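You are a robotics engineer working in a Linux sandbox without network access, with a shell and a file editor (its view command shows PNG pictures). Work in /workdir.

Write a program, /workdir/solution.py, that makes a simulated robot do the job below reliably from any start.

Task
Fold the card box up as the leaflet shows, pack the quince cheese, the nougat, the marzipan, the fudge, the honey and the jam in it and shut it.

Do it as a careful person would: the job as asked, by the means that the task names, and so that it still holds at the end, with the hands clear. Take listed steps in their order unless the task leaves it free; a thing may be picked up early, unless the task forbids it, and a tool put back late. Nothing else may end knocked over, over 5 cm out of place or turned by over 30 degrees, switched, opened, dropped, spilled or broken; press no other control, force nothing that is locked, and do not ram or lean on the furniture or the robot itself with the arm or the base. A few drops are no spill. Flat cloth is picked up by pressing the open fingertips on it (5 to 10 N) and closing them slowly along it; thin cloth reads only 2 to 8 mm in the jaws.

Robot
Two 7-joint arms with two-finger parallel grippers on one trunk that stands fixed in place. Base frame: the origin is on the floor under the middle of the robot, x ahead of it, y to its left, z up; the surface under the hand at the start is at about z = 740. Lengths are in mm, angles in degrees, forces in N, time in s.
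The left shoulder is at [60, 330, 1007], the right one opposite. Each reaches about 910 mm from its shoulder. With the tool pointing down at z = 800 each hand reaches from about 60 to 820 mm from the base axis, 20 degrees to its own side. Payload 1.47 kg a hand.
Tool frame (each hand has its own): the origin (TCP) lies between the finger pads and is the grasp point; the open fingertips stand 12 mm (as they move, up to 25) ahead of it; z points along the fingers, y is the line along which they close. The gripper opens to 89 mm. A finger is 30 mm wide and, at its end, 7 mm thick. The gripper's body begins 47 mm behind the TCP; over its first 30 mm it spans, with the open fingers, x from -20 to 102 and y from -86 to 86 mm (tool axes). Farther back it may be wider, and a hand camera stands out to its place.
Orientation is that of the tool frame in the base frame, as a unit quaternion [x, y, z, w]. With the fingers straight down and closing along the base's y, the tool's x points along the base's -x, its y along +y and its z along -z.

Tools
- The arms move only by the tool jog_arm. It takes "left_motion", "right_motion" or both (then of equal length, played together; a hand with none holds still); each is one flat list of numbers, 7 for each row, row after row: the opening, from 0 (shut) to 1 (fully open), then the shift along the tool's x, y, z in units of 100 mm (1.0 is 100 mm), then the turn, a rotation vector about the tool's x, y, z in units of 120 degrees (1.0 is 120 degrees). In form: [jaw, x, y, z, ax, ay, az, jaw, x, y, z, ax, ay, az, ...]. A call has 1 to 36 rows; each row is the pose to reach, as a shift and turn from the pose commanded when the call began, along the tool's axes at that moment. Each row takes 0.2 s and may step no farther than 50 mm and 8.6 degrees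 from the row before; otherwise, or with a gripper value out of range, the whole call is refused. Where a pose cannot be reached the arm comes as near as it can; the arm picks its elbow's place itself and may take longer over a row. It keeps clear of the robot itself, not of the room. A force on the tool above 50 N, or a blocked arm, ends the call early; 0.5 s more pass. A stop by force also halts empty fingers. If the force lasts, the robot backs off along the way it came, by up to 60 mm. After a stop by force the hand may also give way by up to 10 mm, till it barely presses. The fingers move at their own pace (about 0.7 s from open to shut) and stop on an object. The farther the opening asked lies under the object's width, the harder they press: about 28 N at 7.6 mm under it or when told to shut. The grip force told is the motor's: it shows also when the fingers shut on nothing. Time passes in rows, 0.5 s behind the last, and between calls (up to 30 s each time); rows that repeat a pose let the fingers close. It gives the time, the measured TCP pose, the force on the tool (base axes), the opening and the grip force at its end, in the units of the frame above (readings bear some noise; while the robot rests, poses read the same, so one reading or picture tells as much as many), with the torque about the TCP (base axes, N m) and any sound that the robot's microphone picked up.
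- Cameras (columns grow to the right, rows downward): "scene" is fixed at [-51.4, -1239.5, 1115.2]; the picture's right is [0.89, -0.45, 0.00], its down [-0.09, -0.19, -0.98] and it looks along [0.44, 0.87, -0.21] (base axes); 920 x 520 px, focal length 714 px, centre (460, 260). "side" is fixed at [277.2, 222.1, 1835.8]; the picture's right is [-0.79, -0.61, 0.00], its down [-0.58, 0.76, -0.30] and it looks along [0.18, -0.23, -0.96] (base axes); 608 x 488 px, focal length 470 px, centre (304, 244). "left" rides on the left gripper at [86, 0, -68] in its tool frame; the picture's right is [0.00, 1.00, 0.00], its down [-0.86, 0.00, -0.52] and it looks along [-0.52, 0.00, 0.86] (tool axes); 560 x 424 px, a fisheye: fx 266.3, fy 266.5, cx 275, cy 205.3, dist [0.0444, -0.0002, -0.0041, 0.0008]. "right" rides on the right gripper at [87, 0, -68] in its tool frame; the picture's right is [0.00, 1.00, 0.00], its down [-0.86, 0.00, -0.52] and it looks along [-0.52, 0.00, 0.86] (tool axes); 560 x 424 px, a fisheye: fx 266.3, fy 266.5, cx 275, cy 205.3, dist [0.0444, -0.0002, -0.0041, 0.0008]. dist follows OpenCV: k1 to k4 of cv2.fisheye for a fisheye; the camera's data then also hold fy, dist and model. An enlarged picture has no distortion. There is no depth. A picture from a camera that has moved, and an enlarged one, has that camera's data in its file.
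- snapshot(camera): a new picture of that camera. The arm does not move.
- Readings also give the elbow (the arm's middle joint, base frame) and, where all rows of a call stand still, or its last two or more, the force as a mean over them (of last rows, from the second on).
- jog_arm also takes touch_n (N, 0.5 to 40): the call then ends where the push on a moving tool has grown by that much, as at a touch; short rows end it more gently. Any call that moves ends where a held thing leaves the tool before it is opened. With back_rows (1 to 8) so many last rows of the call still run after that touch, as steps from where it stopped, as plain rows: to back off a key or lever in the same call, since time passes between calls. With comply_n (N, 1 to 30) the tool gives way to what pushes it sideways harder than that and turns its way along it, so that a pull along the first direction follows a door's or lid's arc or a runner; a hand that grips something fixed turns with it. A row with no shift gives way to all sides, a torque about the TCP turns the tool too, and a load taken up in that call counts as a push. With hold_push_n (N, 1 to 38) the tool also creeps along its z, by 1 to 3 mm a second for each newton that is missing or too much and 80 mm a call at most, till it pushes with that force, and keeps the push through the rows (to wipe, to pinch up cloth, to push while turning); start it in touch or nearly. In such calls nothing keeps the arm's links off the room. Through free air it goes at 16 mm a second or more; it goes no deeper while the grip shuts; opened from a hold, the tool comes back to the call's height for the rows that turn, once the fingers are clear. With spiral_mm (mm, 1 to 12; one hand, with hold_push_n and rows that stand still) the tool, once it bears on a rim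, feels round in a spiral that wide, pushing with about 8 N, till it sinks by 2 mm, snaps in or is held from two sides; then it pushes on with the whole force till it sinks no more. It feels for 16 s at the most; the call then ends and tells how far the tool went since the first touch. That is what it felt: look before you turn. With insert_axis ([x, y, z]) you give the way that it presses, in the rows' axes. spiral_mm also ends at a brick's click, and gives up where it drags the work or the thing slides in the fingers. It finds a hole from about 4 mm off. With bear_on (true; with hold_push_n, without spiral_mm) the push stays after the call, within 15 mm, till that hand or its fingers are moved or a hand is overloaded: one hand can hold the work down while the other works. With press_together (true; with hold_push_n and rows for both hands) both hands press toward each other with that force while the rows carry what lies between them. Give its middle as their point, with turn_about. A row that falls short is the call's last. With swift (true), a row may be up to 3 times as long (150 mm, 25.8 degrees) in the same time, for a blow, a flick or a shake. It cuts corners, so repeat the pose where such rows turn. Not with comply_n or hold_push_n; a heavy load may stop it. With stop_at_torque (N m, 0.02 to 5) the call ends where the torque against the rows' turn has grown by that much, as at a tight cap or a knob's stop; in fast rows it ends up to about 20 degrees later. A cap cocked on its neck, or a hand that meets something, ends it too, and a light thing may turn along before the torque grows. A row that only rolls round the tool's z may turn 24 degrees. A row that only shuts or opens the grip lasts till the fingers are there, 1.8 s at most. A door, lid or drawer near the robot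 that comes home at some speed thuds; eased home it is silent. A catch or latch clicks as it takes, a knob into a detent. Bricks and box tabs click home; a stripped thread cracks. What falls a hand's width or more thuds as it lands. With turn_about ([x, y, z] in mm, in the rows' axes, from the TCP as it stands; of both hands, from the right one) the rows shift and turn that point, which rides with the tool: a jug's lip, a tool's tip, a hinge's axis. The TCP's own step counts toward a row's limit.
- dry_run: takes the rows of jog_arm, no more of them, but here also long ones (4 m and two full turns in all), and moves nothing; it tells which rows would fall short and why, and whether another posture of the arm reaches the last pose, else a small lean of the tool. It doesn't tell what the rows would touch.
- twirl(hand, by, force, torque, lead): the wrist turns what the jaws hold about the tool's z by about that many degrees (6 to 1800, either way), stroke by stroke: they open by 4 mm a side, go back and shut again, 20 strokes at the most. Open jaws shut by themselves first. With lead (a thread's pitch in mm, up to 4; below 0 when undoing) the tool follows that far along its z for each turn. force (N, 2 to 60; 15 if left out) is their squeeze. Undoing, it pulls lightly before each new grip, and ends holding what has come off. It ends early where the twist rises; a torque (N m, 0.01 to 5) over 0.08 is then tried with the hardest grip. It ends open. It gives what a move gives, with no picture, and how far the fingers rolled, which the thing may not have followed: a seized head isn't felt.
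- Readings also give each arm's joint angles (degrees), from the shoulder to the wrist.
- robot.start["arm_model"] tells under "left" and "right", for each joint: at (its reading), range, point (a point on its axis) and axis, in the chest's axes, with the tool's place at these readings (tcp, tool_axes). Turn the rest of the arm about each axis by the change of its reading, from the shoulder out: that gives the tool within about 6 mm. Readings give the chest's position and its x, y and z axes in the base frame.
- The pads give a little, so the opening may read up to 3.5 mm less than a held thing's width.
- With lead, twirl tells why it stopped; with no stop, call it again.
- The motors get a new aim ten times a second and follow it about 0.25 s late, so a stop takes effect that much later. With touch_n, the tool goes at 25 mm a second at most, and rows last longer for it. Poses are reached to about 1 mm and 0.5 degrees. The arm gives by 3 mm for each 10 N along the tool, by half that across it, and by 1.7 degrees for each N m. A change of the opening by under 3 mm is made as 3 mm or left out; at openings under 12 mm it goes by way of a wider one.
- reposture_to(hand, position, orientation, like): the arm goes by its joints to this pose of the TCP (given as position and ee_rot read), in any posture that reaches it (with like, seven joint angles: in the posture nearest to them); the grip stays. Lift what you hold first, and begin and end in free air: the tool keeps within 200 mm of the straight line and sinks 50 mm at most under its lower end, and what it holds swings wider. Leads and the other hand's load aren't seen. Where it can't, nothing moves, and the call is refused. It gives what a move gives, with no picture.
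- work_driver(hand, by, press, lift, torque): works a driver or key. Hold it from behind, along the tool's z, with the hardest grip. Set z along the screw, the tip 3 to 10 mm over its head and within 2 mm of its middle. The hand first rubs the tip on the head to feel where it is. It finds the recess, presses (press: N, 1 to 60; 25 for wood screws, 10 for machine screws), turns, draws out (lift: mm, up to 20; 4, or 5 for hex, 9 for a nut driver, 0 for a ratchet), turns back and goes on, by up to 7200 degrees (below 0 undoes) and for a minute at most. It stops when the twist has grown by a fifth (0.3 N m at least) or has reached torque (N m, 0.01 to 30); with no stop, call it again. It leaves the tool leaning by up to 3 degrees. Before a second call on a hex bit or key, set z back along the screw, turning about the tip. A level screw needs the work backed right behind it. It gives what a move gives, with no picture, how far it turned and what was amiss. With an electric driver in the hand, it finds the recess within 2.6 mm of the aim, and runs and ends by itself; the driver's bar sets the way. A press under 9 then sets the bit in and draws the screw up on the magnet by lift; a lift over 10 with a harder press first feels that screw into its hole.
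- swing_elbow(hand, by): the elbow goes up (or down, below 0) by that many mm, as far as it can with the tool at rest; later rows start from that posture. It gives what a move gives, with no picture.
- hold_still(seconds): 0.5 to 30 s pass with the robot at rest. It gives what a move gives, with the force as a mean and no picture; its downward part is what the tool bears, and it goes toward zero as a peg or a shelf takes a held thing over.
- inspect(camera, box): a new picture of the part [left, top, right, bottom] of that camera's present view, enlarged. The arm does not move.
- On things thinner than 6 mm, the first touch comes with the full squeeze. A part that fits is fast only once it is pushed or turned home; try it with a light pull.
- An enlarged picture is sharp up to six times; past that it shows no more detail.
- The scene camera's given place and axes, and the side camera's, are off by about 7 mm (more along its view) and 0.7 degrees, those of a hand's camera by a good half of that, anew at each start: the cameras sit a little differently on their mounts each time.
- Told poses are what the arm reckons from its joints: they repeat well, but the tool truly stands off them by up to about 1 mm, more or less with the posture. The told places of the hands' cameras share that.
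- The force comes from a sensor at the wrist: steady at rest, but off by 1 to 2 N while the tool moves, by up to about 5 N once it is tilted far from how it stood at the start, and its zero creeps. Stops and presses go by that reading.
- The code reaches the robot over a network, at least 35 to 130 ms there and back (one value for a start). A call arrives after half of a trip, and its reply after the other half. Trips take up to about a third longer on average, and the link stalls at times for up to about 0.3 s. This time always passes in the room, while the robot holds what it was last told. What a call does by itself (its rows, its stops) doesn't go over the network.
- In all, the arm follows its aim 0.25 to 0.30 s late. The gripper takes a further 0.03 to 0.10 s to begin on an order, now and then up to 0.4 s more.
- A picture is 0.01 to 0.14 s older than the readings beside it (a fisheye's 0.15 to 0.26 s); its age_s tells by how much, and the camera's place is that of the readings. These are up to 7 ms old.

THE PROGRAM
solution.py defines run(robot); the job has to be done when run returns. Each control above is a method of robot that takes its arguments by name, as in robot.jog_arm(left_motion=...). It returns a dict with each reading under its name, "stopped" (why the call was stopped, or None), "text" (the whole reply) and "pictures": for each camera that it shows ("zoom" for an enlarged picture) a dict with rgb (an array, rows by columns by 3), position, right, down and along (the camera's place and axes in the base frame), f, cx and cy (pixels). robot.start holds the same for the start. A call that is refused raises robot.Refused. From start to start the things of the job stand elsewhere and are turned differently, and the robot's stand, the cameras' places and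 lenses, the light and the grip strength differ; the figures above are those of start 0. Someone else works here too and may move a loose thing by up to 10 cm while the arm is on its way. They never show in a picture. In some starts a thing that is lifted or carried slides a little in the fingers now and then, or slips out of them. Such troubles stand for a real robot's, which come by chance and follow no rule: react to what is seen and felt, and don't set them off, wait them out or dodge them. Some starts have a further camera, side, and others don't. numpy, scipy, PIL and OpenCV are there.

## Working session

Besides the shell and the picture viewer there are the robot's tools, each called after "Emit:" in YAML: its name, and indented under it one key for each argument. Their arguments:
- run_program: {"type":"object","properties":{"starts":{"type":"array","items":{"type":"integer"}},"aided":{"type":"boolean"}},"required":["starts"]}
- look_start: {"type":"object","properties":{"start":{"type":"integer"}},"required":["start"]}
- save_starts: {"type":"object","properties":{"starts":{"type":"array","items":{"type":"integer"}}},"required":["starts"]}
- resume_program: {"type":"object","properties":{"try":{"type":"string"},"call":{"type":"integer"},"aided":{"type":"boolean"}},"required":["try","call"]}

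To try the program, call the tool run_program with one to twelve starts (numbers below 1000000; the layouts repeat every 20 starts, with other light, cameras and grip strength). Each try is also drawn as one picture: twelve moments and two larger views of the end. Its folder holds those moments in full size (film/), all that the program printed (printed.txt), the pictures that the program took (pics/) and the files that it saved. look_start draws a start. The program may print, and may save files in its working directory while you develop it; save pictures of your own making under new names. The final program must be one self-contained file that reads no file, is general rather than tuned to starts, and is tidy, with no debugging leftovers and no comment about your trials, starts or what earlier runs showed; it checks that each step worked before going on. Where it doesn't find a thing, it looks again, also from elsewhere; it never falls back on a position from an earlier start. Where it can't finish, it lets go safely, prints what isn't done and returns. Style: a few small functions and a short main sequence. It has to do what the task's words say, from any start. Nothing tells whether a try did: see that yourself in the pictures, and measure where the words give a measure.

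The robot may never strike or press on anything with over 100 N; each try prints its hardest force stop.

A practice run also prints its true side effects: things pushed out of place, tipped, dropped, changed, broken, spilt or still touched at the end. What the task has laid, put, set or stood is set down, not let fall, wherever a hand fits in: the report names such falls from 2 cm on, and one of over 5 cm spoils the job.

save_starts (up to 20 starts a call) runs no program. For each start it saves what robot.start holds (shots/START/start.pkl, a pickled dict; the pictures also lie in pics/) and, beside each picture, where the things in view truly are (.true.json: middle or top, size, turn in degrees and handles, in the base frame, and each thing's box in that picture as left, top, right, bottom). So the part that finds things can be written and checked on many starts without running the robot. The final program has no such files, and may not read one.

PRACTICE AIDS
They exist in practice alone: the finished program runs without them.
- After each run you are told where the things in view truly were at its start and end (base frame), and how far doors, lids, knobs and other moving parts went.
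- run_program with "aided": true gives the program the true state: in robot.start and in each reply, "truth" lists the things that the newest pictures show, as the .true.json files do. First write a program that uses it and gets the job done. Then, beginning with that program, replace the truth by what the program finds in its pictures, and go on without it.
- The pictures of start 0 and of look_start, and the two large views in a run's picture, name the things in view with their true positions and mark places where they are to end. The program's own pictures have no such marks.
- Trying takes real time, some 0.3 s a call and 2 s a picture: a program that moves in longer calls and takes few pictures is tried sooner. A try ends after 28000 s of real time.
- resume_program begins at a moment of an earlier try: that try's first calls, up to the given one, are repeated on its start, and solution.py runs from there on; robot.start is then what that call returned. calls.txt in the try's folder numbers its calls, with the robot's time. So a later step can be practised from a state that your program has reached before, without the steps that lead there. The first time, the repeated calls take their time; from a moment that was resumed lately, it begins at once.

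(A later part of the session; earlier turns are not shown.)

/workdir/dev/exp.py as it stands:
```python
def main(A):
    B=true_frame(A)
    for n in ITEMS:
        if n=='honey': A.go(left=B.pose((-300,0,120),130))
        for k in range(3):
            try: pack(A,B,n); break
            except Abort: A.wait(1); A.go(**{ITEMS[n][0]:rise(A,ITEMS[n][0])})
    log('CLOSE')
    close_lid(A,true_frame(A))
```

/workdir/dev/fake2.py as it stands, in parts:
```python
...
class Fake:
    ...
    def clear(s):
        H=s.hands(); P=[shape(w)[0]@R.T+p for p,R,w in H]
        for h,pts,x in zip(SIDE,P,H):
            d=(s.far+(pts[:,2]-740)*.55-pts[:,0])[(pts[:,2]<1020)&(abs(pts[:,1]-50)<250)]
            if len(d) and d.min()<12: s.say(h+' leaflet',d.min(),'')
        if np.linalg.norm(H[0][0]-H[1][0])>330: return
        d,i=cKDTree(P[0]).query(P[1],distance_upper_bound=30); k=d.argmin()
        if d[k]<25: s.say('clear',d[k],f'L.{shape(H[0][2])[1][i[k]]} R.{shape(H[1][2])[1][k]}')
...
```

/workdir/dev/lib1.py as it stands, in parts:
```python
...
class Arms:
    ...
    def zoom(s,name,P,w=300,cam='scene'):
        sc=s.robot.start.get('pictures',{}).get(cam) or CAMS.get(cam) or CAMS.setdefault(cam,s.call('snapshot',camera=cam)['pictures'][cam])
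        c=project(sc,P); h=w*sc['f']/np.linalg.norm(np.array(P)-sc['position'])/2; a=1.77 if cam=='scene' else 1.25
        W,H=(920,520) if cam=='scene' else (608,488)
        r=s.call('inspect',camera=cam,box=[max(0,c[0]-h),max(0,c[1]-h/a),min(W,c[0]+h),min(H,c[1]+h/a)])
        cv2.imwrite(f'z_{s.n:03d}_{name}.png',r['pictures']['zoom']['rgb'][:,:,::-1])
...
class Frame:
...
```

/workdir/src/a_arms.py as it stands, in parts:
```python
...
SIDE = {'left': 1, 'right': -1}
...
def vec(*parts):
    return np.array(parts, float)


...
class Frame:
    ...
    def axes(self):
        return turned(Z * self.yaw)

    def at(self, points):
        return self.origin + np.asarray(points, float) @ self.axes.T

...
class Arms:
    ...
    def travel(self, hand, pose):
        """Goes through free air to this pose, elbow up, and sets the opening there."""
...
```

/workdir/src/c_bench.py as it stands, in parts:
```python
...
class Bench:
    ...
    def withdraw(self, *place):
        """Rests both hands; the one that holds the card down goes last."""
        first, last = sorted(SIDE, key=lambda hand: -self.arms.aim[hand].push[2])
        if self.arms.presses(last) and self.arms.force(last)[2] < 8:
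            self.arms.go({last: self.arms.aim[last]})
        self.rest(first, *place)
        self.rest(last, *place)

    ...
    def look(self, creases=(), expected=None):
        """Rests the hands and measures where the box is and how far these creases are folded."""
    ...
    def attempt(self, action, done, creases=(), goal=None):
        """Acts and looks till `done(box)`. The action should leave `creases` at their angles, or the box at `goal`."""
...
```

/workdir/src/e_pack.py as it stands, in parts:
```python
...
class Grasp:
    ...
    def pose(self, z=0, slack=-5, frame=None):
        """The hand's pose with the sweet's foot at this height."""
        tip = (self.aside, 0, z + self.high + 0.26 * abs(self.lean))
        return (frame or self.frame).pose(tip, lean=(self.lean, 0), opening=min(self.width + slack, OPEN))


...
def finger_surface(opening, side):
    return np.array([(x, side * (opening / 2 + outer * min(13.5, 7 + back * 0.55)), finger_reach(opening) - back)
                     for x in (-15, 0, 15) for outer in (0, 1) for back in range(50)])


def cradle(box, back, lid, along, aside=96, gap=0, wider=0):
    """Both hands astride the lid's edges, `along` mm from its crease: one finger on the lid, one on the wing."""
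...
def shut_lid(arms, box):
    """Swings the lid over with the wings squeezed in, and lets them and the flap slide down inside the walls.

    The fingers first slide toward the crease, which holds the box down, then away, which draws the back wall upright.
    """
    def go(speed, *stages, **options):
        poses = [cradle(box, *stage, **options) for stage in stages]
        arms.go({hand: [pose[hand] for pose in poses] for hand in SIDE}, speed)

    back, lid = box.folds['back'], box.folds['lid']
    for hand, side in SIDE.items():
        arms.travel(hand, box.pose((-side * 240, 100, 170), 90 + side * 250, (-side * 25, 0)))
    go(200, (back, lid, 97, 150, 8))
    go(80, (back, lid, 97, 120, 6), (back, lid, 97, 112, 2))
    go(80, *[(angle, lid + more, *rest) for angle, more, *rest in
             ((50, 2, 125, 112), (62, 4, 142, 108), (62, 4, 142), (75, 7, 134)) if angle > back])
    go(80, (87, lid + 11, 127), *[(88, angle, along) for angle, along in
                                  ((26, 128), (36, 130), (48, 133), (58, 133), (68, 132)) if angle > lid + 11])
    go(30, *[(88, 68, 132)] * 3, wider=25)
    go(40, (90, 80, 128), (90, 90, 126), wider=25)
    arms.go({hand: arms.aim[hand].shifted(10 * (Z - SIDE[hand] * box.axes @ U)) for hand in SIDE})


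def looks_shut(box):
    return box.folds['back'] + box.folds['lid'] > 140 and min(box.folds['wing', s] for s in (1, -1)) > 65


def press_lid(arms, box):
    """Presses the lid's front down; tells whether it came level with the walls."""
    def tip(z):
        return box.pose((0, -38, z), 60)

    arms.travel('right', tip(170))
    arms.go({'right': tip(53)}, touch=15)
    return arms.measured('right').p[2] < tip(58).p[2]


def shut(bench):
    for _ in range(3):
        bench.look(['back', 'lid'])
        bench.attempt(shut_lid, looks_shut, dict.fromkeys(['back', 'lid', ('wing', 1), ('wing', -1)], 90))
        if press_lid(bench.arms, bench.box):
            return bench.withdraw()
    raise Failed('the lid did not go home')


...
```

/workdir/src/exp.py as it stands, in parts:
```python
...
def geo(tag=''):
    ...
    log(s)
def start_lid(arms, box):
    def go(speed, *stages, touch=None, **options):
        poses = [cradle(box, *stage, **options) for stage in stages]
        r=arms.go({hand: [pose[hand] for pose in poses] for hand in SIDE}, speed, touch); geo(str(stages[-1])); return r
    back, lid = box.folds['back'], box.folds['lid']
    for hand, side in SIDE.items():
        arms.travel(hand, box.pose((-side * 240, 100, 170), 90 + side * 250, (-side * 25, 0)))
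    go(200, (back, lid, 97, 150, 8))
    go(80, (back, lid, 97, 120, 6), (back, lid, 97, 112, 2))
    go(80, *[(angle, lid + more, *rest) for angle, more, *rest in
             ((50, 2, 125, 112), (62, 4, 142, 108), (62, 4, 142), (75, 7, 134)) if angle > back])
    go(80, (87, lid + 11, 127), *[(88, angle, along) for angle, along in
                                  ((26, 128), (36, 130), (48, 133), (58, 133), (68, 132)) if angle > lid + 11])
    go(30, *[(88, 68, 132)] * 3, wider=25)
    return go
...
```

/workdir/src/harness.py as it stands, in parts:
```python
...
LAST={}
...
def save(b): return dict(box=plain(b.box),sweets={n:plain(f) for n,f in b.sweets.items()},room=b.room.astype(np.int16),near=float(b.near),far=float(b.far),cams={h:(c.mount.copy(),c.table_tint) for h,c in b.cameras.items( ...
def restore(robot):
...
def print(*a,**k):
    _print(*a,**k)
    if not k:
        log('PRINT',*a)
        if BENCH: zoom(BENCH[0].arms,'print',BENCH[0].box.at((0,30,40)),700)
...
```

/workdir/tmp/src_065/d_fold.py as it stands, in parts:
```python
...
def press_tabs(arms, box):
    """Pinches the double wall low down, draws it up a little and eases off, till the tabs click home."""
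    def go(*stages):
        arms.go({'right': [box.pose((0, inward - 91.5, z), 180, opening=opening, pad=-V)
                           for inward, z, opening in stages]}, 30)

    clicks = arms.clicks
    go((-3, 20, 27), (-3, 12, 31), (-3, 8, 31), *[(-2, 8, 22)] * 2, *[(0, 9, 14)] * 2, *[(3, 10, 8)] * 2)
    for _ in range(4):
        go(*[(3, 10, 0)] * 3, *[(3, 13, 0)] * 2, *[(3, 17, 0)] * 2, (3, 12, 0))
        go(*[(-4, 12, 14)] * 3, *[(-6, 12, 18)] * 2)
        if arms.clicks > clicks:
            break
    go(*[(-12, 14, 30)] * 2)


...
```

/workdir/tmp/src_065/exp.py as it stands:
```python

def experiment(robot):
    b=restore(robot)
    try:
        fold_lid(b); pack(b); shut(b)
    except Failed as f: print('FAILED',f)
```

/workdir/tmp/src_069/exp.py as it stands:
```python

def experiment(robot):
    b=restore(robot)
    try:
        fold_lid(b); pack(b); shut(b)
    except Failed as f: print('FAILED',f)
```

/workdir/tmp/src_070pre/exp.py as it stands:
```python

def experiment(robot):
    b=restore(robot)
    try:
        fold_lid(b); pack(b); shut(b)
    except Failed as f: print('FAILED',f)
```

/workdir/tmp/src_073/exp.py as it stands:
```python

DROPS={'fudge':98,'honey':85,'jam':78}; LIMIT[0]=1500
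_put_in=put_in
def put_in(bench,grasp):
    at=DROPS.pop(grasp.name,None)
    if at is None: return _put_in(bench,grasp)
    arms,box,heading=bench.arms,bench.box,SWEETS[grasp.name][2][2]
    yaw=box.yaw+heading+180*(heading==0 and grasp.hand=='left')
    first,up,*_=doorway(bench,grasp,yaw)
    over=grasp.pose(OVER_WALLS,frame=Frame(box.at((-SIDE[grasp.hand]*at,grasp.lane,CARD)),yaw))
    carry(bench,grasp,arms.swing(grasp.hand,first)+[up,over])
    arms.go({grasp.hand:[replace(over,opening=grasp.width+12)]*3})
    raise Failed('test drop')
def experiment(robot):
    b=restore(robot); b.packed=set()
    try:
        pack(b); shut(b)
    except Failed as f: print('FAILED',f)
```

```bash
cd /workdir; python3 - <<'E'
exec(open('/workdir/dev/off.py').read())
box=Frame(vec(0,0,0))
for wider in (0,-8,-14):
  for st in ((88,58,133),(88,68,132),(88,74,132),(88,79,132),(88,74,145),(88,79,145)):
    p=cradle(box,*st,wider=wider)['right']
    out=[]
    for side in (1,-1):
        S=p.p+finger_surface(p.opening,side)@p.axes.T
        over=S[(S[:,0]>104)]
        out.append((S[S[:,0].argmin()].round(1),over[:,2].min().round(1)))
    print(wider,st,round(p.opening),out)
E
sed -n 22,112p src/d_fold.py
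```

```text
def slide_blank(arms, box, goal):
    """Slides the flat blank with a fingertip of each hand."""
    def tip(hand, frame, z=CARD, force=0):
        spot = (0, 250 if hand == 'left' else -40, z)
        return frame.pose(spot, SIDE[hand] * 60, lean=(0, SIDE[hand] * 8), push=-Z * force)

    for hand in SIDE:
        arms.travel(hand, tip(hand, box, 100))
    arms.go({hand: tip(hand, box, 14) for hand in SIDE})
    arms.go({hand: tip(hand, box, force=10) for hand in SIDE}, 40)
    arms.go({hand: [tip(hand, frame, force=10) for frame in way_to(box, goal)] for hand in SIDE}, 60)
    arms.go({hand: [tip(hand, goal), tip(hand, goal, 20)] for hand in SIDE}, 40)


def front_grip(box, z=18, opening=0, force=0):
    return box.pose((0, -88, z), opening=opening, push=-Z * force)


def take_front(arms, box, force=0):
    """The right hand pinches the front wall, and presses the box down by it."""
    arms.travel('right', front_grip(box, 110))
    arms.go({'right': [front_grip(box, 80, 36), front_grip(box, 18, 36), *[front_grip(box)] * 4]}, 120)
    if not arms.holds('right'):
        raise Failed('the front wall was missed')
    arms.go({'right': front_grip(box, force=force)})


def slide_box(arms, box, goal):
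    take_front(arms, box)
    arms.go({'right': [front_grip(frame, 20) for frame in [box, *way_to(box, goal)]]}, 60)


# ---------------------------------------------------------------- folding

def pin_down(arms, box, hand, spot, lean, force, yaw=180):
    """Presses the card on the table with shut fingers; returns the pose that does so."""
    def tip(z, push=0):
        return box.pose((*spot, z), yaw, (0, lean), push=-Z * push)

    arms.travel(hand, tip(100))
    arms.go({hand: tip(14)})
    arms.go({hand: [tip(5.5), tip(5.5, 18)]}, 40)
    pin = Pose(arms.measured(hand).p, tip(0).axes, 0, -Z * 24)
    arms.go({hand: pin})
    pin.push = pin.push * force / max(arms.force(hand)[2], 21)
    arms.go({hand: pin})
    return pin


@dataclass
class Flap:
    """A panel that one hand folds up with its outer finger, while the other hand pins the card down."""
    arms: Arms
    box: Frame
    pin: Pose
    hinge: np.ndarray
    out: np.ndarray
    length: float
    hand: str
    yaw: float
    opening: float = 60

    def pad(self, reach, z, lean=5, push=NO_PUSH, opening=None):
        """The outer finger's pad this far out from the crease and this high."""
        return self.box.pose(self.hinge + self.out * reach + Z * z, self.yaw, self.out[:2] * lean,
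                             self.opening if opening is None else opening, self.out, push)

    def behind(self, angle, radius, lean, force):
        """The pad on the back of the panel, which stands at that angle."""
        normal = arc(self.out, angle + 90)
        spot = radius * arc(self.out, angle) + (Z - normal) * CARD / 2
        return self.pad(spot @ self.out, spot[2], lean, force * normal)

    def go(self, way, speed=60):
        """Goes this way, and braces the pinning hand against what it pushes with."""
        pins = [replace(self.pin, push=self.pin.push - 0.6 * pose.push * (1, 1, 0)) for pose in way]
        self.arms.go({self.hand: way, other_hand(self.hand): pins}, speed)

    def bend(self, *stages, speed=60):
        self.go([self.behind(*stage) for stage in stages], speed)

    def approach(self, stand_off=9):
        self.arms.travel(self.hand, self.pad(self.length + stand_off, 100))
        self.arms.go({self.hand: [self.pad(self.length + stand_off, z) for z in (40, 8)]})

    def lift(self, force, top=75, fade=(1, 0.75, 0.5, 0.25), lag=(0, 2, 6)):
        """Presses on the flat panel's edge, so that friction takes the edge up along its arc."""
        edge = self.pad(self.length, 0, push=-2 * Z - force * self.out)
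        self.go([self.pad(self.length + 9, 0, push=-2 * Z), self.pad(self.length, 0, push=-2 * Z), edge], 40)
        offset = (self.arms.measured(self.hand).p - edge.p) @ self.box.axes @ self.outTraceback (most recent call last):
  File "<stdin>", line 10, in <module>
    return umr_minimum(a, axis, None, out, keepdims, initial, where)
ValueError: zero-size array to reduction operation minimum which has no identity
```

```bash
cd /workdir; python3 - <<'E'
exec(open('/workdir/dev/off.py').read())
box=Frame(vec(0,0,0))
for wider in (0,-10,25):
  for st in ((88,58,133),(88,68,132),(88,74,132),(88,79,132),(88,79,145)):
    p=cradle(box,*st,wider=wider)['right']
    out=[]
    for side in (1,-1):
        S=p.p+finger_surface(p.opening,side)@p.axes.T
        out.append((S[S[:,0].argmin()].round(1),S[S[:,2].argmin()].round(1)))
    print(wider,st,round(p.opening),*out[0],'|',*out[1])
E
```

```text
0 (88, 58, 133) 39 [ 96.  -29.9 107.7] [107.   -5.2  93. ] | [ 60.1 -13.  131.3] [ 71.1  11.7 116.6]
0 (88, 68, 132) 41 [ 96.  -36.9  84.5] [105.9 -10.9  71.4] | [ 58.  -22.5 110.3] [67.8  3.6 97.2]
0 (88, 74, 132) 43 [ 96.  -39.7  70.4] [105.2 -12.7  58.8] | [ 56.1 -27.3  97.6] [65.3 -0.3 86. ]
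0 (88, 79, 132) 45 [ 96.  -40.8  58.6] [104.6 -12.7  49.2] | [ 53.6 -31.3  86.9] [62.2 -3.2 77.5]
0 (88, 79, 145) 45 [ 96.  -53.4  61.6] [104.6 -25.4  52.1] | [ 53.6 -43.9  89.8] [ 62.2 -15.9  80.4]
-10 (88, 58, 133) 29 [ 88.  -26.4 112.9] [99.  -1.6 98.2] | [ 59.8 -13.2 131.4] [ 70.8  11.6 116.7]
-10 (88, 68, 132) 31 [ 88.  -34.5  90.1] [97.9 -8.4 77. ] | [ 57.8 -23.  110.6] [67.7  3.1 97.4]
-10 (88, 74, 132) 33 [ 88.  -37.8  76.1] [ 97.2 -10.8  64.5] | [ 56.2 -28.   97.8] [65.3 -1.  86.2]
-10 (88, 79, 132) 35 [ 88.  -39.5  64.2] [ 96.6 -11.4  54.8] | [ 53.8 -31.8  87. ] [62.4 -3.8 77.6]
-10 (88, 79, 145) 35 [ 88.  -52.1  67.1] [ 96.6 -24.1  57.7] | [ 53.8 -44.5  89.9] [ 62.4 -16.4  80.5]
25 (88, 58, 133) 64 [116.  -38.7  94.6] [127.  -13.9  80. ] | [ 60.6 -12.7 131.1] [ 71.6  12.1 116.4]
25 (88, 68, 132) 66 [116.  -43.2  70.6] [125.9 -17.1  57.4] | [ 58.2 -21.2 109.8] [68.1  4.9 96.6]
25 (88, 74, 132) 68 [116.  -44.3  56.3] [125.2 -17.3  44.7] | [ 56.1 -25.8  97.1] [65.3  1.3 85.5]
25 (88, 79, 132) 70 [116.  -44.   44.7] [124.6 -15.9  35.3] | [ 53.2 -29.9  86.6] [61.7 -1.9 77.1]
25 (88, 79, 145) 70 [116.  -56.7  47.6] [124.6 -28.6  38.2] | [ 53.2 -42.6  89.5] [ 61.7 -14.5  80.1]
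```

```bash
cd /workdir; python3 - <<'E'
s=open('src/e_pack.py').read()
s=s.replace('''    def go(speed, *stages, **options):
        poses = [cradle(box, *stage, **options) for stage in stages]
        arms.go({hand: [pose[hand] for pose in poses] for hand in SIDE}, speed)
''','''    def go(speed, *stages, wider=0, touch=None):
        poses = [cradle(box, *stage, wider=wider) for stage in stages]
        arms.go({hand: [pose[hand] for pose in poses] for hand in SIDE}, speed, touch)
''')
s=s.replace('''    go(40, (90, 80, 128), (90, 90, 126), wider=25)
''','''    go(40, (90, 80, 128), (90, 90, 126), wider=25, touch=10)
''')
s=s.replace('''def looks_shut(box):
    return box.folds['back'] + box.folds['lid'] > 140 and min(box.folds['wing', s] for s in (1, -1)) > 65
''','''def tuck_flap(arms, box):
    """Nudges the flap's edge in off the front wall, while the other hand bears on the lid and takes it down."""
    def on_lid(z, force=0):
        return box.pose((0, 0, z), 270, (0, 14), push=-Z * force)

    def at_flap(v, z=60):
        return box.pose((0, v, z), 90, (0, -20))

    arms.travel('left', on_lid(170))
    arms.travel('right', at_flap(-115, 170))
    arms.go({'left': on_lid(95), 'right': at_flap(-115)})
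    arms.go({'left': [on_lid(76), on_lid(76, 6), on_lid(76, 6), on_lid(71, 8), on_lid(64, 6)],
             'right': [at_flap(v) for v in (-110, -102, -89, -91, -106)]}, 20)


def lid_slope(box):
    return box.folds['back'] + box.folds['lid']


def looks_shut(box):
    return lid_slope(box) > 140 and min(box.folds['wing', s] for s in (1, -1)) > 65
''')
s=s.replace('''    for _ in range(3):
        bench.look(['back', 'lid'])
        bench.attempt(shut_lid, looks_shut, dict.fromkeys(['back', 'lid', ('wing', 1), ('wing', -1)], 90))
''','''    for _ in range(4):
        bench.look(['back', 'lid'])
        action = tuck_flap if lid_slope(bench.box) > 158 else shut_lid
        bench.attempt(action, looks_shut, dict.fromkeys(['back', 'lid', ('wing', 1), ('wing', -1)], 90))
''')
open('src/e_pack.py','w').write(s)
e=open('src/exp.py').read()
e=e[:e.index('def start_lid')]+'''
_tuck=tuck_flap
def tuck_flap(arms,box):
    geo('before tuck'); _tuck(arms,box); geo('after tuck'); zoom(arms,'tucked',box.at((0,-20,70)),400)
def experiment(robot):
    b=restore(robot); LAST.clear(); arms=b.arms
    shut(b); geo(); zoom(b.arms,'end',b.box.at((0,0,50)),330)
'''
open('src/exp.py','w').write(e)
E
dev/mk exp; diff tmp/src_088/e_pack.py src/e_pack.py | head -5
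```

```text
279,281c279,281
<     def go(speed, *stages, **options):
<         poses = [cradle(box, *stage, **options) for stage in stages]
<         arms.go({hand: [pose[hand] for pose in poses] for hand in SIDE}, speed)
---
```

Emit:
resume_program:
  try: "089_start132"
  call: 565
  aided: true

```text
start 132: the program ran to its end; ended at 1209 s after 51 calls; force stops 0; side effects: none; picture: runs/093_start132/film.png
truly, at the start (base frame, mm): card box middle [454.0, -89.0, 741.0], turned 3.0 degrees; quince cheese middle [453.0, 378.0, 750.0], turned 92.0 degrees; card box inside top [454.0, -88.0, 743.0], turned 3.0 degrees; nougat middle [586.0, 395.0, 749.0], turned -114.0 degrees; marzipan middle [321.0, 329.0, 749.0], turned 149.0 degrees; fudge middle [345.0, -466.0, 750.0], turned 64.0 degrees; honey middle [506.0, -345.0, 751.0], turned 87.0 degrees; jam middle [404.0, -340.0, 751.0], turned 59.0 degrees; card box wall top middle [460.0, -235.0, 741.0], turned to -0.0 degrees (shut 90.0, open 0.0); card box inner wall middle [462.0, -264.0, 741.0], turned to -0.0 degrees (shut 90.0, open 0.0); card box front wall middle [459.0, -206.0, 741.0], turned to -0.0 degrees (shut 90.0, open 0.0); card box right front ear middle [591.0, -201.0, 741.0], turned to -0.0 degrees (shut 90.0, open 0.0); card box left front ear middle [327.0, -213.0, 741.0], turned to -0.0 degrees (shut 90.0, open 0.0); card box right side middle [586.0, -83.0, 741.0], turned to 0.0 degrees (shut 90.0, open 0.0); card box left lid wing middle [321.0, 138.0, 741.0], turned to 0.0 degrees (shut 90.0, open 0.0); card box lid middle [443.0, 140.0, 741.0], turned to 0.0 degrees (shut 90.0, open 0.0)
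truly, at the end (base frame, mm): card box middle [359.0, 23.0, 741.0], turned -90.0 degrees; quince cheese middle [407.0, -27.0, 753.0], turned 1.0 degrees; card box inside top [361.0, 23.0, 743.0], turned -90.0 degrees; nougat middle [400.0, 31.0, 752.0], turned 90.0 degrees; marzipan middle [401.0, 81.0, 752.0], turned 90.0 degrees; fudge middle [320.0, 85.0, 753.0], turned -180.0 degrees; honey middle [320.0, 20.0, 754.0], turned 163.0 degrees; jam middle [322.0, -37.0, 754.0], turned 30.0 degrees; card box left lid wing middle [362.0, 126.0, 771.0], turned to 87.9 degrees (shut 90.0, open 0.0); card box left side middle [359.0, 130.0, 767.0], turned to 89.6 degrees (shut 90.0, open 0.0); card box right lid wing middle [362.0, -80.0, 771.0], turned to 87.9 degrees (shut 90.0, open 0.0); card box right side middle [359.0, -84.0, 767.0], turned to 89.7 degrees (shut 90.0, open 0.0); card box left back ear middle [448.0, 101.0, 767.0], turned to 89.5 degrees (shut 90.0, open 0.0); card box lid middle [365.0, 23.0, 791.0], turned to 91.6 degrees (shut 90.0, open 0.0); card box right back ear middle [448.0, -55.0, 767.0], turned to 89.5 degrees (shut 90.0, open 0.0); card box right front ear middle [271.0, -54.0, 767.0], turned to 89.6 degrees (shut 90.0, open 0.0)
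truly, parts that move: card box wall top turns from 90 (shut) to 0 (open) degrees: -0 at the start, -0 to 94.1 on the way, 94.1 at the end; card box inner wall turns from 90 (shut) to 0 (open) degrees: -0 at the start, -0 to 91.1 on the way, 85 at the end; card box front wall turns from 90 (shut) to 0 (open) degrees: -0 at the start, -0 to 89.5 on the way, 89.5 at the end; card box right front ear turns from 90 (shut) to 0 (open) degrees: -0 at the start, -0 to 89.6 on the way, 89.6 at the end; card box left front ear turns from 90 (shut) to 0 (open) degrees: -0 at the start, -0 to -0 on the way, -0 at the end; card box right side turns from 90 (shut) to 0 (open) degrees: 0 at the start, 0 to 89.8 on the way, 89.7 at the end; card box left lid wing turns from 90 (shut) to 0 (open) degrees: 0 at the start, 0 to 105.5 on the way, 87.9 at the end; card box lid turns from 90 (shut) to 0 (open) degrees: 0 at the start, 0 to 91.6 on the way, 91.6 at the end
```

```bash
cd /workdir; r=$(ls -d runs/093*); ls $r; grep -v " rest:" $r/log.txt | cut -c1-230
```

```text
calls.txt
film
film.png
full.txt
log.txt
pics
printed.txt
shots.pkl
solution.py
states.pkl
z_037_tucked.png
z_051_end.png
LOOK #4 0.87 box(364.1,23.6,740.0)y-89.7 err(0.6,-2.1) bw=37 lid=7
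#5 t1116 shut_lid:1321 T | (362,23)y-90 bw=38 Lbe=95 Lw=62 Ls=90 lid=6 flap=95 Rw=58 Rs=90 | L:w0 R:w0 
#6 t1118 shut_lid:1321 T | (362,23)y-90 Rbe=98 | L:w0 R:F(0,-1,2)w0 
#7 t1120 shut_lid:1322 | (362,23)y-90  | L:w55 R:F(-0,-1,3)w55 
#8 t1122 shut_lid:1323 | (362,24)y-90  | L:w55 R:F(0,-2,3)w55 
#9 t1125 shut_lid:1324 | (365,24)y-90 bw=81 Lw=100 lid=9 Rw=98 | L:e(1,4,-0)F(0,6,-1)w38 R:e(1,-3,-0)F(0,-7,2)w38 
#10 t1129 shut_lid:1326 | (361,24)y-90 Lw=106 lid=68 Rw=102 | L:e(0,2,0)F(-1,7,0)w40 R:e(0,-3,0)F(1,-8,3)w40 
#11 t1130 shut_lid:1328 | (361,24)y-90 Lw=88 Rw=88 | L:w66 R:F(0,-1,2)w66 
#12 t1132 shut_lid:1329 | (361,23)y-90 lid=75 | L:w72 R:F(1,-1,2)w73 stopped in row 5 (right hand): the force on the tool changed by as muc
#13 t1134 shut_lid:1330 | (361,23)y-90  | L:e(-1,1,-1)w75 R:F(0,-1,2)w76 
LOOK #23 0.97 box(362.5,23.8,740.0)y-89.8 err(0.8,-1.5) Rw=89/88 Lw=90/88 bw=91 lid=77/75
#24 t1154 press_lid:1361 T | (361,23)y-90  | L:w0 R:w0 
#25 t1158 press_lid:1362 | (359,23)y-90 iw=85 lid=80 flap=91 wt=94 | L:w0 R:F(1,-1,2)w0 stopped in row 3 (right hand): the force on the tool changed by as muc
LOOK #31 0.97 box(361.1,23.4,740.0)y-89.8 err(0.4,-2.1) bw=87 lid=80/79
GEO before tuck box(359,23,741) tilt0 lid=79.4(10,73) flap=90.6(-78,73) Lw=87.8(2,54) Lbe=92.5(87,27) b=86.9 tip(-83.6,51.5)
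#32 t1169 tuck_flap:1341 T | (359,23)y-90 bw=87 | L:w0 R:w0 
#33 t1174 tuck_flap:1342 T | (359,23)y-90  | L:w0 R:w0 
#34 t1175 tuck_flap:1343 | (359,23)y-90  | L:w0 R:w0 
#35 t1179 tuck_flap:1344 | (359,23)y-90 lid=89 flap=95 | L:e(-1,1,-2)F(-1,-1,3)w0 R:w0 
GEO after tuck box(359,23,741) tilt0 lid=88.7(7,58) flap=95.1(-78,42) bw=87.8(93,27) Lw=87.9(3,38) b=87.7 tip(-78.0,20.3)
LOOK #45 0.96 box(361.3,23.3,740.0)y-89.8 err(0.3,-2.3) Rw=90/88 Lw=90/88 bw=89 lid=86/89
#46 t1197 press_lid:1361 T | (359,23)y-90  | L:w0 R:w0 
#47 t1202 press_lid:1362 | (359,23)y-90 lid=92 | L:w0 R:F(-0,0,2)w0 
GEO  box(359,23,741) tilt0 lid=91.6(6,51) Lw=87.9(3,31) Lbe=89.5(89,27) b=89.3 tip(-76.4,7.0)
```

```bash
cd /workdir; python3 - <<'E'
s=open('src/e_pack.py').read()
s=s.replace('def press_lid(arms, box):','def press_lid(arms, box, force):')
s=s.replace("arms.go({'right': tip(53)}, touch=15)","arms.go({'right': tip(53)}, 12, touch=force)")
s=s.replace('''    for _ in range(4):
        bench.look(['back', 'lid'])
        action''','''    for force in (7, 10, 15, 15):
        bench.look(['back', 'lid'])
        action''')
s=s.replace("if press_lid(bench.arms, bench.box):","if press_lid(bench.arms, bench.box, force):")
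open('src/e_pack.py','w').write(s)
E
dev/mk exp
```

```text
(no output)
```

Emit:
resume_program:
  try: "089_start132"
  call: 565
  aided: true

```text
start 132: the program ran to its end; ended at 1220 s after 52 calls; force stops 0; side effects: none; picture: runs/094_start132/film.png
truly, at the start (base frame, mm): card box middle [454.0, -89.0, 741.0], turned 3.0 degrees; quince cheese middle [453.0, 378.0, 750.0], turned 92.0 degrees; card box inside top [454.0, -88.0, 743.0], turned 3.0 degrees; nougat middle [586.0, 395.0, 749.0], turned -114.0 degrees; marzipan middle [321.0, 329.0, 749.0], turned 149.0 degrees; fudge middle [345.0, -466.0, 750.0], turned 64.0 degrees; honey middle [506.0, -345.0, 751.0], turned 87.0 degrees; jam middle [404.0, -340.0, 751.0], turned 59.0 degrees; card box wall top middle [460.0, -235.0, 741.0], turned to -0.0 degrees (shut 90.0, open 0.0); card box inner wall middle [462.0, -264.0, 741.0], turned to -0.0 degrees (shut 90.0, open 0.0); card box front wall middle [459.0, -206.0, 741.0], turned to -0.0 degrees (shut 90.0, open 0.0); card box right front ear middle [591.0, -201.0, 741.0], turned to -0.0 degrees (shut 90.0, open 0.0); card box left front ear middle [327.0, -213.0, 741.0], turned to -0.0 degrees (shut 90.0, open 0.0); card box right side middle [586.0, -83.0, 741.0], turned to 0.0 degrees (shut 90.0, open 0.0); card box left lid wing middle [321.0, 138.0, 741.0], turned to 0.0 degrees (shut 90.0, open 0.0); card box lid middle [443.0, 140.0, 741.0], turned to 0.0 degrees (shut 90.0, open 0.0)
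truly, at the end (base frame, mm): card box middle [363.0, 23.0, 741.0], turned -90.0 degrees; quince cheese middle [411.0, -27.0, 753.0], turned 1.0 degrees; card box inside top [365.0, 23.0, 743.0], turned -90.0 degrees; nougat middle [403.0, 31.0, 752.0], turned 90.0 degrees; marzipan middle [404.0, 81.0, 752.0], turned 90.0 degrees; fudge middle [323.0, 85.0, 753.0], turned -179.0 degrees; honey middle [323.0, 20.0, 754.0], turned 163.0 degrees; jam middle [325.0, -37.0, 754.0], turned 30.0 degrees; card box left lid wing middle [365.0, 126.0, 771.0], turned to 87.9 degrees (shut 90.0, open 0.0); card box left side middle [363.0, 130.0, 767.0], turned to 89.7 degrees (shut 90.0, open 0.0); card box right lid wing middle [365.0, -80.0, 771.0], turned to 87.9 degrees (shut 90.0, open 0.0); card box right side middle [363.0, -83.0, 767.0], turned to 89.8 degrees (shut 90.0, open 0.0); card box left back ear middle [449.0, 101.0, 767.0], turned to 95.2 degrees (shut 90.0, open 0.0); card box lid middle [368.0, 23.0, 791.0], turned to 90.4 degrees (shut 90.0, open 0.0); card box right back ear middle [447.0, -55.0, 767.0], turned to 97.9 degrees (shut 90.0, open 0.0); card box right front ear middle [275.0, -54.0, 767.0], turned to 89.6 degrees (shut 90.0, open 0.0)
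truly, parts that move: card box wall top turns from 90 (shut) to 0 (open) degrees: -0 at the start, -0 to 94.8 on the way, 94.8 at the end; card box inner wall turns from 90 (shut) to 0 (open) degrees: -0 at the start, -0 to 91.1 on the way, 84.4 at the end; card box front wall turns from 90 (shut) to 0 (open) degrees: -0 at the start, -0 to 89.5 on the way, 89.5 at the end; card box right front ear turns from 90 (shut) to 0 (open) degrees: -0 at the start, -0 to 89.6 on the way, 89.6 at the end; card box left front ear turns from 90 (shut) to 0 (open) degrees: -0 at the start, -0 to -0 on the way, -0 at the end; card box right side turns from 90 (shut) to 0 (open) degrees: 0 at the start, 0 to 89.8 on the way, 89.8 at the end; card box left lid wing turns from 90 (shut) to 0 (open) degrees: 0 at the start, 0 to 105.2 on the way, 87.9 at the end; card box lid turns from 90 (shut) to 0 (open) degrees: 0 at the start, 0 to 90.4 on the way, 90.4 at the end
```

```bash
cd /workdir; r=$(ls -d runs/094*); ls $r | grep z_; grep -v " rest:" $r/log.txt | tail -n +8 | cut -c1-200; python3 - <<'E'
from PIL import Image; import glob
f=sorted(glob.glob('/workdir/runs/094*/z_*.png')); ims=[Image.open(p).resize((690,390)) for p in f]
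m=Image.new('RGB',(690*len(ims),390)); [m.paste(i,(690*k,0)) for k,i in enumerate(ims)]; m.save('/workdir/tmp/m.png')
E
```

```text
z_037_tucked.png
z_052_end.png
#11 t1131 shut_lid:1328 | (363,23)y-90 Lw=88 Rw=88 | L:w66 R:F(0,-1,2)w66 
#12 t1133 shut_lid:1329 | (363,23)y-90 lid=76 | L:F(0,1,3)w73 R:F(0,-1,3)w73 stopped in row 5 (left hand): the force on the tool changed by as much
#13 t1134 shut_lid:1330 | (363,23)y-90  | L:e(-2,0,-1)w76 R:F(0,-1,2)w76 
LOOK #23 0.97 box(364.8,23.8,740.0)y-89.8 err(0.8,-1.8) Rw=89/88 Lw=90/88 bw=90 lid=78/76
#24 t1154 press_lid:1361 T | (363,23)y-90  | L:w0 R:w0 
#25 t1162 press_lid:1362 | (363,23)y-90  | L:w0 R:F(1,-1,1)w0 stopped in row 36 (right hand): the force on the tool changed by as mu
LOOK #31 0.97 box(365.0,23.6,740.0)y-89.8 err(0.6,-2.0) bw=90 lid=78/76
GEO before tuck box(363,23,741) tilt0 lid=76.4(8,73) flap=94.2(-80,73) Lw=87.8(0,55) Lbe=95.2(86,27) b=89.7 tip(-83.4,51.7)
#32 t1174 tuck_flap:1341 T | (363,23)y-90 bw=90 | L:w0 R:w0 
#33 t1178 tuck_flap:1342 T | (363,23)y-90  | L:w0 R:w0 
#34 t1180 tuck_flap:1343 | (363,23)y-90  | L:w0 R:w0 
#35 t1184 tuck_flap:1344 | (363,23)y-90 lid=87 | L:e(-1,1,-1)F(-1,-1,3)w0 R:w0 
GEO after tuck box(363,23,741) tilt0 lid=86.6(5,58) flap=95.1(-80,42) bw=89.8(92,27) Lw=87.9(1,38) b=89.9 tip(-79.9,20.1)
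LOOK #45 0.95 box(365.4,23.6,740.0)y-89.8 err(0.6,-2.4) Rw=90/88 Lw=90/88 bw=91 lid=86/87
#46 t1202 press_lid:1361 T | (363,23)y-90  | L:w0 R:w0 
#48 t1214 press_lid:1362 | (363,23)y-90 lid=90 | L:w0 R:F(-1,0,3)w0 
GEO  box(363,23,741) tilt0 lid=90.4(5,51) Lw=87.9(2,31) Lbe=95.2(86,27) b=90.4 tip(-77.5,7.3)
```

View /workdir/tmp/m.png

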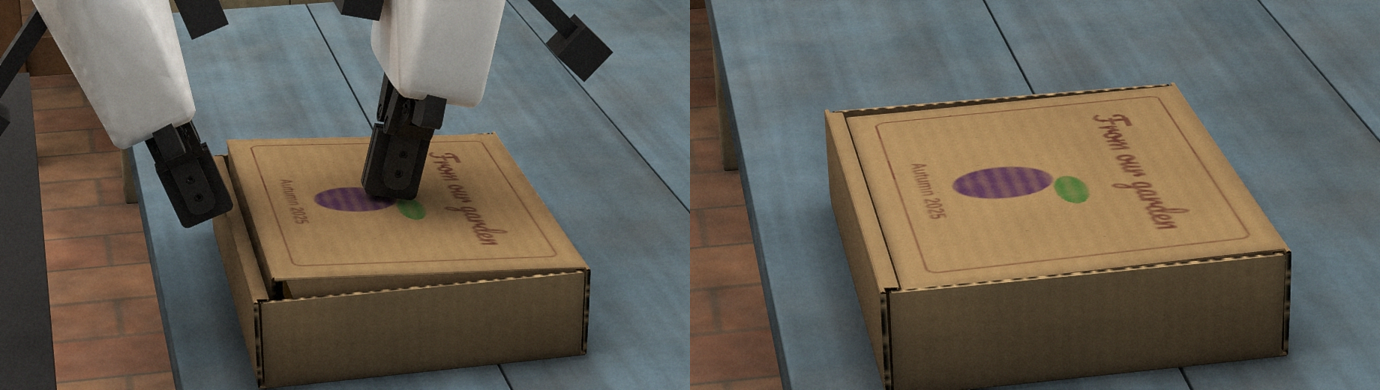

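```bash
cd /workdir; python3 - <<'E'
e=open('src/exp.py').read()
e=e[:e.index('_tuck=')]+'''
_tuck=tuck_flap
def tuck_flap(arms,box):
    geo('before tuck'); _tuck(arms,replace(box,origin=box.at((3,-6,1)))); geo('after tuck')
def experiment(robot):
    b=restore(robot); LAST.clear(); arms=b.arms
    shut(b); geo()
    for x in (295,445):
        _tuck(arms,Frame(vec(x,20,770),-90)); b.withdraw()
'''
open('src/exp.py','w').write(e)
E
dev/mk exp
```

```text
(no output)
```

Emit:
resume_program:
  try: "089_start132"
  call: 565
  aided: true

```text
start 132: the program ran to its end; ended at 1311 s after 87 calls; force stops 0; side effects: sweets box lid is still touched; picture: runs/095_start132/film.png
truly, at the start (base frame, mm): card box middle [454.0, -89.0, 741.0], turned 3.0 degrees; quince cheese middle [453.0, 378.0, 750.0], turned 92.0 degrees; card box inside top [454.0, -88.0, 743.0], turned 3.0 degrees; nougat middle [586.0, 395.0, 749.0], turned -114.0 degrees; marzipan middle [321.0, 329.0, 749.0], turned 149.0 degrees; fudge middle [345.0, -466.0, 750.0], turned 64.0 degrees; honey middle [506.0, -345.0, 751.0], turned 87.0 degrees; jam middle [404.0, -340.0, 751.0], turned 59.0 degrees; card box wall top middle [460.0, -235.0, 741.0], turned to -0.0 degrees (shut 90.0, open 0.0); card box inner wall middle [462.0, -264.0, 741.0], turned to -0.0 degrees (shut 90.0, open 0.0); card box front wall middle [459.0, -206.0, 741.0], turned to -0.0 degrees (shut 90.0, open 0.0); card box right front ear middle [591.0, -201.0, 741.0], turned to -0.0 degrees (shut 90.0, open 0.0); card box left front ear middle [327.0, -213.0, 741.0], turned to -0.0 degrees (shut 90.0, open 0.0); card box right side middle [586.0, -83.0, 741.0], turned to 0.0 degrees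 (shut 90.0, open 0.0); card box left lid wing middle [321.0, 138.0, 741.0], turned to 0.0 degrees (shut 90.0, open 0.0); card box lid middle [443.0, 140.0, 741.0], turned to 0.0 degrees (shut 90.0, open 0.0)
truly, at the end (base frame, mm): card box middle [363.0, 23.0, 741.0], turned -90.0 degrees; quince cheese middle [411.0, -26.0, 753.0], turned 1.0 degrees; card box inside top [365.0, 23.0, 743.0], turned -90.0 degrees; nougat middle [404.0, 31.0, 752.0], turned 90.0 degrees; marzipan middle [405.0, 81.0, 752.0], turned 91.0 degrees; fudge middle [324.0, 85.0, 753.0], turned -179.0 degrees; honey middle [324.0, 20.0, 754.0], turned 163.0 degrees; jam middle [326.0, -37.0, 754.0], turned 30.0 degrees; card box lid flap middle [285.0, 23.0, 812.0], turned to 89.8 degrees (shut 90.0, open 0.0); card box lid middle [374.0, 23.0, 813.0], turned to 80.1 degrees (shut 90.0, open 0.0); card box wall top middle [275.0, 23.0, 792.0], turned to 94.9 degrees (shut 90.0, open 0.0); card box inner wall middle [279.0, 23.0, 767.0], turned to 84.3 degrees (shut 90.0, open 0.0); card box front wall middle [272.0, 23.0, 767.0], turned to 89.5 degrees (shut 90.0, open 0.0); card box left lid wing middle [366.0, 126.0, 794.0], turned to 87.8 degrees (shut 90.0, open 0.0); card box right lid wing middle [366.0, -79.0, 794.0], turned to 87.8 degrees (shut 90.0, open 0.0); card box left side middle [363.0, 130.0, 767.0], turned to 89.7 degrees (shut 90.0, open 0.0)
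truly, parts that move: card box wall top turns from 90 (shut) to 0 (open) degrees: -0 at the start, -0 to 94.9 on the way, 94.9 at the end; card box inner wall turns from 90 (shut) to 0 (open) degrees: -0 at the start, -0 to 91.1 on the way, 84.3 at the end; card box front wall turns from 90 (shut) to 0 (open) degrees: -0 at the start, -0 to 89.5 on the way, 89.5 at the end; card box right front ear turns from 90 (shut) to 0 (open) degrees: -0 at the start, -0 to -0 on the way, -0 at the end; card box left front ear turns from 90 (shut) to 0 (open) degrees: -0 at the start, -0 to -0 on the way, -0 at the end; card box right side turns from 90 (shut) to 0 (open) degrees: 0 at the start, 0 to 89.8 on the way, 89.8 at the end; card box left lid wing turns from 90 (shut) to 0 (open) degrees: 0 at the start, 0 to 102.9 on the way, 87.8 at the end; card box lid turns from 90 (shut) to 0 (open) degrees: 0 at the start, 0 to 80.3 on the way, 80.1 at the end
```

```bash
cd /workdir; r=$(ls -d runs/095*); tail -n +9 $r/log.txt | grep -Ev " rest:62[01] (T )?\| \([0-9,]*\)y-9[01]  \| L:w[0-9]+ R:(F\S*)?w[0-9]+ $" | cut -c1-200
```

```text
#12 t1132 shut_lid:1329 | (365,23)y-90 lid=76 | L:F(-0,1,3)w73 R:F(2,-3,5)w73 stopped in row 5 (left hand): the force on the tool changed by as much
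#13 t1134 shut_lid:1330 | (364,23)y-90  | L:e(-2,-0,-1)w76 R:e(-2,0,-1)F(1,-1,2)w76 
#14 t1136 rest:620 | (364,23)y-90 wt=95 | L:e(-1,-1,-1)w76 R:e(-2,0,-1)F(0,-1,2)w76 
#16 t1140 rest:621 | (364,23)y-90 fw=90 iw=84 | L:w0 R:e(-2,0,-1)F(0,-1,2)w76 
#16 t1140 rest:621 T | (364,23)y-90  | L:w0 R:e(-2,0,-1)F(0,-1,2)w76 
#17 t1142 rest:620 | (364,23)y-90  | L:w0 R:e(-2,2,-0)F(0,-1,2)w76 
LOOK #23 0.97 box(365.9,23.6,740.0)y-89.7 err(0.6,-1.9) Rw=89/88 Lw=90/88 bw=91 lid=76/76
#24 t1154 press_lid:1361 T | (364,23)y-90  | L:w0 R:w0 
#25 t1162 press_lid:1362 | (364,23)y-90  | L:w0 R:F(1,-0,1)w0 stopped in row 36 (right hand): the force on the tool changed by as mu
#26 t1163 rest:620 | (364,23)y-90  | L:w0 R:e(-2,-1,-1)w0 
LOOK #31 0.97 box(365.9,23.9,740.0)y-89.7 err(0.8,-2.0) bw=91 lid=76/76
GEO before tuck box(364,23,741) tilt0 lid=75.5(7,73) flap=95.1(-80,73) Lw=87.8(-1,55) Lbe=95.1(86,27) b=90.7 tip(-83.6,51.3)
#32 t1174 tuck_flap:1341 T | (364,23)y-90 bw=91 | L:w0 R:w0 
#33 t1178 tuck_flap:1342 T | (364,23)y-90  | L:w0 R:w0 
#34 t1180 tuck_flap:1343 | (364,23)y-90  | L:w0 R:w0 
#35 t1184 tuck_flap:1344 | (364,23)y-90 bw=86 lid=80 flap=90 | L:e(4,-1,11)F(-3,7,30)w0 R:w0 
GEO after tuck box(364,23,741) tilt0 lid=80.2(11,73) flap=90.5(-78,72) bw=86.2(94,27) Lw=87.8(3,54) b=86.0 tip(-82.8,51.8)
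#36 t1186 rest:620 | (364,23)y-90  | L:e(4,-1,11)F(-3,7,30)w0 R:w0 
#37 t1190 rest:621 T | (364,23)y-90  | L:e(4,-1,11)F(-2,7,29)w0 R:w0 
#39 t1194 rest:621 T | (363,24)y-90 Lbe=89 Rbe=89 | L:w0 R:w0 
LOOK #43 0.96 box(365.1,23.8,740.0)y-89.6 err(-0.2,-2.1) Rw=90/88 Lw=90/88 bw=87 lid=80/80
#44 t1203 press_lid:1361 T | (363,24)y-90  | L:w0 R:w0 
#45 t1211 press_lid:1362 | (363,24)y-90  | L:w0 R:F(1,-0,2)w0 stopped in row 36 (right hand): the force on the tool changed by as mu
#46 t1212 rest:620 | (363,24)y-90  | L:w0 R:e(-2,-0,0)w0 
LOOK #51 0.97 box(365.2,23.7,740.0)y-89.6 err(-0.3,-2.1) bw=87 lid=82/80
GEO before tuck box(363,24,741) tilt0 lid=80.1(11,73) flap=90.4(-78,72) Lw=87.8(3,54) Lbe=89.4(88,27) b=86.1 tip(-83.0,51.8)
#52 t1223 tuck_flap:1341 T | (363,24)y-90  | L:w0 R:w0 
#53 t1228 tuck_flap:1342 T | (363,24)y-90  | L:w0 R:w0 
#54 t1229 tuck_flap:1343 | (363,24)y-90  | L:w0 R:w0 
#55 t1233 tuck_flap:1344 | (363,24)y-90  | L:e(1,-0,12)F(-6,7,31)w0 R:w0 
GEO after tuck box(363,24,741) tilt0 lid=80.3(11,73) flap=90.2(-78,72) bw=86.2(94,27) Lw=87.8(3,54) b=86.0 tip(-83.1,51.5)
#56 t1235 rest:620 | (363,24)y-90  | L:e(1,-0,12)F(-6,7,31)w0 R:w0 
#57 t1240 rest:621 T | (363,23)y-90  | L:e(2,-0,12)F(-6,6,31)w0 R:w0 
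LOOK #63 0.97 box(365.3,23.9,740.0)y-89.8 err(-0.1,-2.3) Rw=89/88 Lw=90/88 bw=87 lid=81/80
#64 t1253 press_lid:1361 T | (363,24)y-90  | L:w0 R:w0 
#66 t1263 press_lid:1362 | (363,24)y-90  | L:w0 R:F(-1,-2,3)w0 stopped in row 5 (right hand): the force on the tool changed by as muc
LOOK #72 0.97 box(365.2,24.0,740.0)y-89.7 err(-0.0,-2.2) bw=87 lid=80/80
GEO before tuck box(363,24,741) tilt0 lid=80.1(11,73) flap=90.0(-78,72) Lw=87.8(3,54) Lbe=89.4(89,27) b=86.1 tip(-83.3,51.9)
#73 t1274 tuck_flap:1341 T | (363,24)y-90  | L:w0 R:w0 
#74 t1278 tuck_flap:1342 T | (363,24)y-90  | L:w0 R:w0 
#75 t1280 tuck_flap:1343 | (363,24)y-90  | L:w0 R:w0 
#76 t1284 tuck_flap:1344 | (363,23)y-90  | L:e(2,-1,12)F(-7,6,31)w0 R:w0 
GEO after tuck box(363,23,741) tilt0 lid=80.3(11,73) flap=89.9(-78,72) bw=86.2(94,27) Lw=87.8(3,54) b=86.0 tip(-83.3,51.6)
#77 t1285 rest:620 | (363,23)y-90  | L:e(2,-1,12)F(-6,7,31)w0 R:w0 
#78 t1290 rest:621 T | (364,23)y-90  | L:e(2,-2,12)F(-6,6,31)w0 R:w0 
LOOK #84 0.97 box(365.7,23.8,740.0)y-89.9 err(0.8,-2.7) Rw=90/88 Lw=90/88 bw=87 lid=82/80
#85 t1302 press_lid:1361 T | (363,23)y-90  | L:w0 R:w0 
#87 t1311 press_lid:1362 | (363,23)y-90  | L:w0 R:F(1,-1,3)w0 stopped in row 5 (right hand): the force on the tool changed by as muc
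EXC Traceback (most recent call last):
  File "solution.py", line 1507, in run
    try: (globals().get('experiment') or _run)(Spy(robot))
         ~~~~~~~~~~~~~~~~~~~~~~~~~~~~~~~~~~~~~^^^^^^^^^^^^
  File "solution.py", line 1532, in experiment
    shut(b); geo()
    ~~~~^^^
  File "solution.py", line 1373, in shut
    raise Failed('the lid did not go home')
<run_path>.Failed: the lid did not go home
```

```bash
cd /workdir; python3 - <<'E'
s=open('src/e_pack.py').read()
s=s.replace("def at_flap(v, z=60):","def at_flap(v, z=62):")
s=s.replace('''    arms.go({'left': [on_lid(76), on_lid(76, 6), on_lid(76, 6), on_lid(71, 8), on_lid(64, 6)],
             'right': [at_flap(v) for v in (-110, -102, -89, -91, -106)]}, 20)''','''    arms.go({'left': [on_lid(76), on_lid(76, 4), on_lid(76, 4), on_lid(70, 6)],
             'right': [at_flap(v) for v in (-110, -102, -82, -85, -106)]}, 20)''')
open('src/e_pack.py','w').write(s)
E
dev/mk exp
```

```text
(no output)
```

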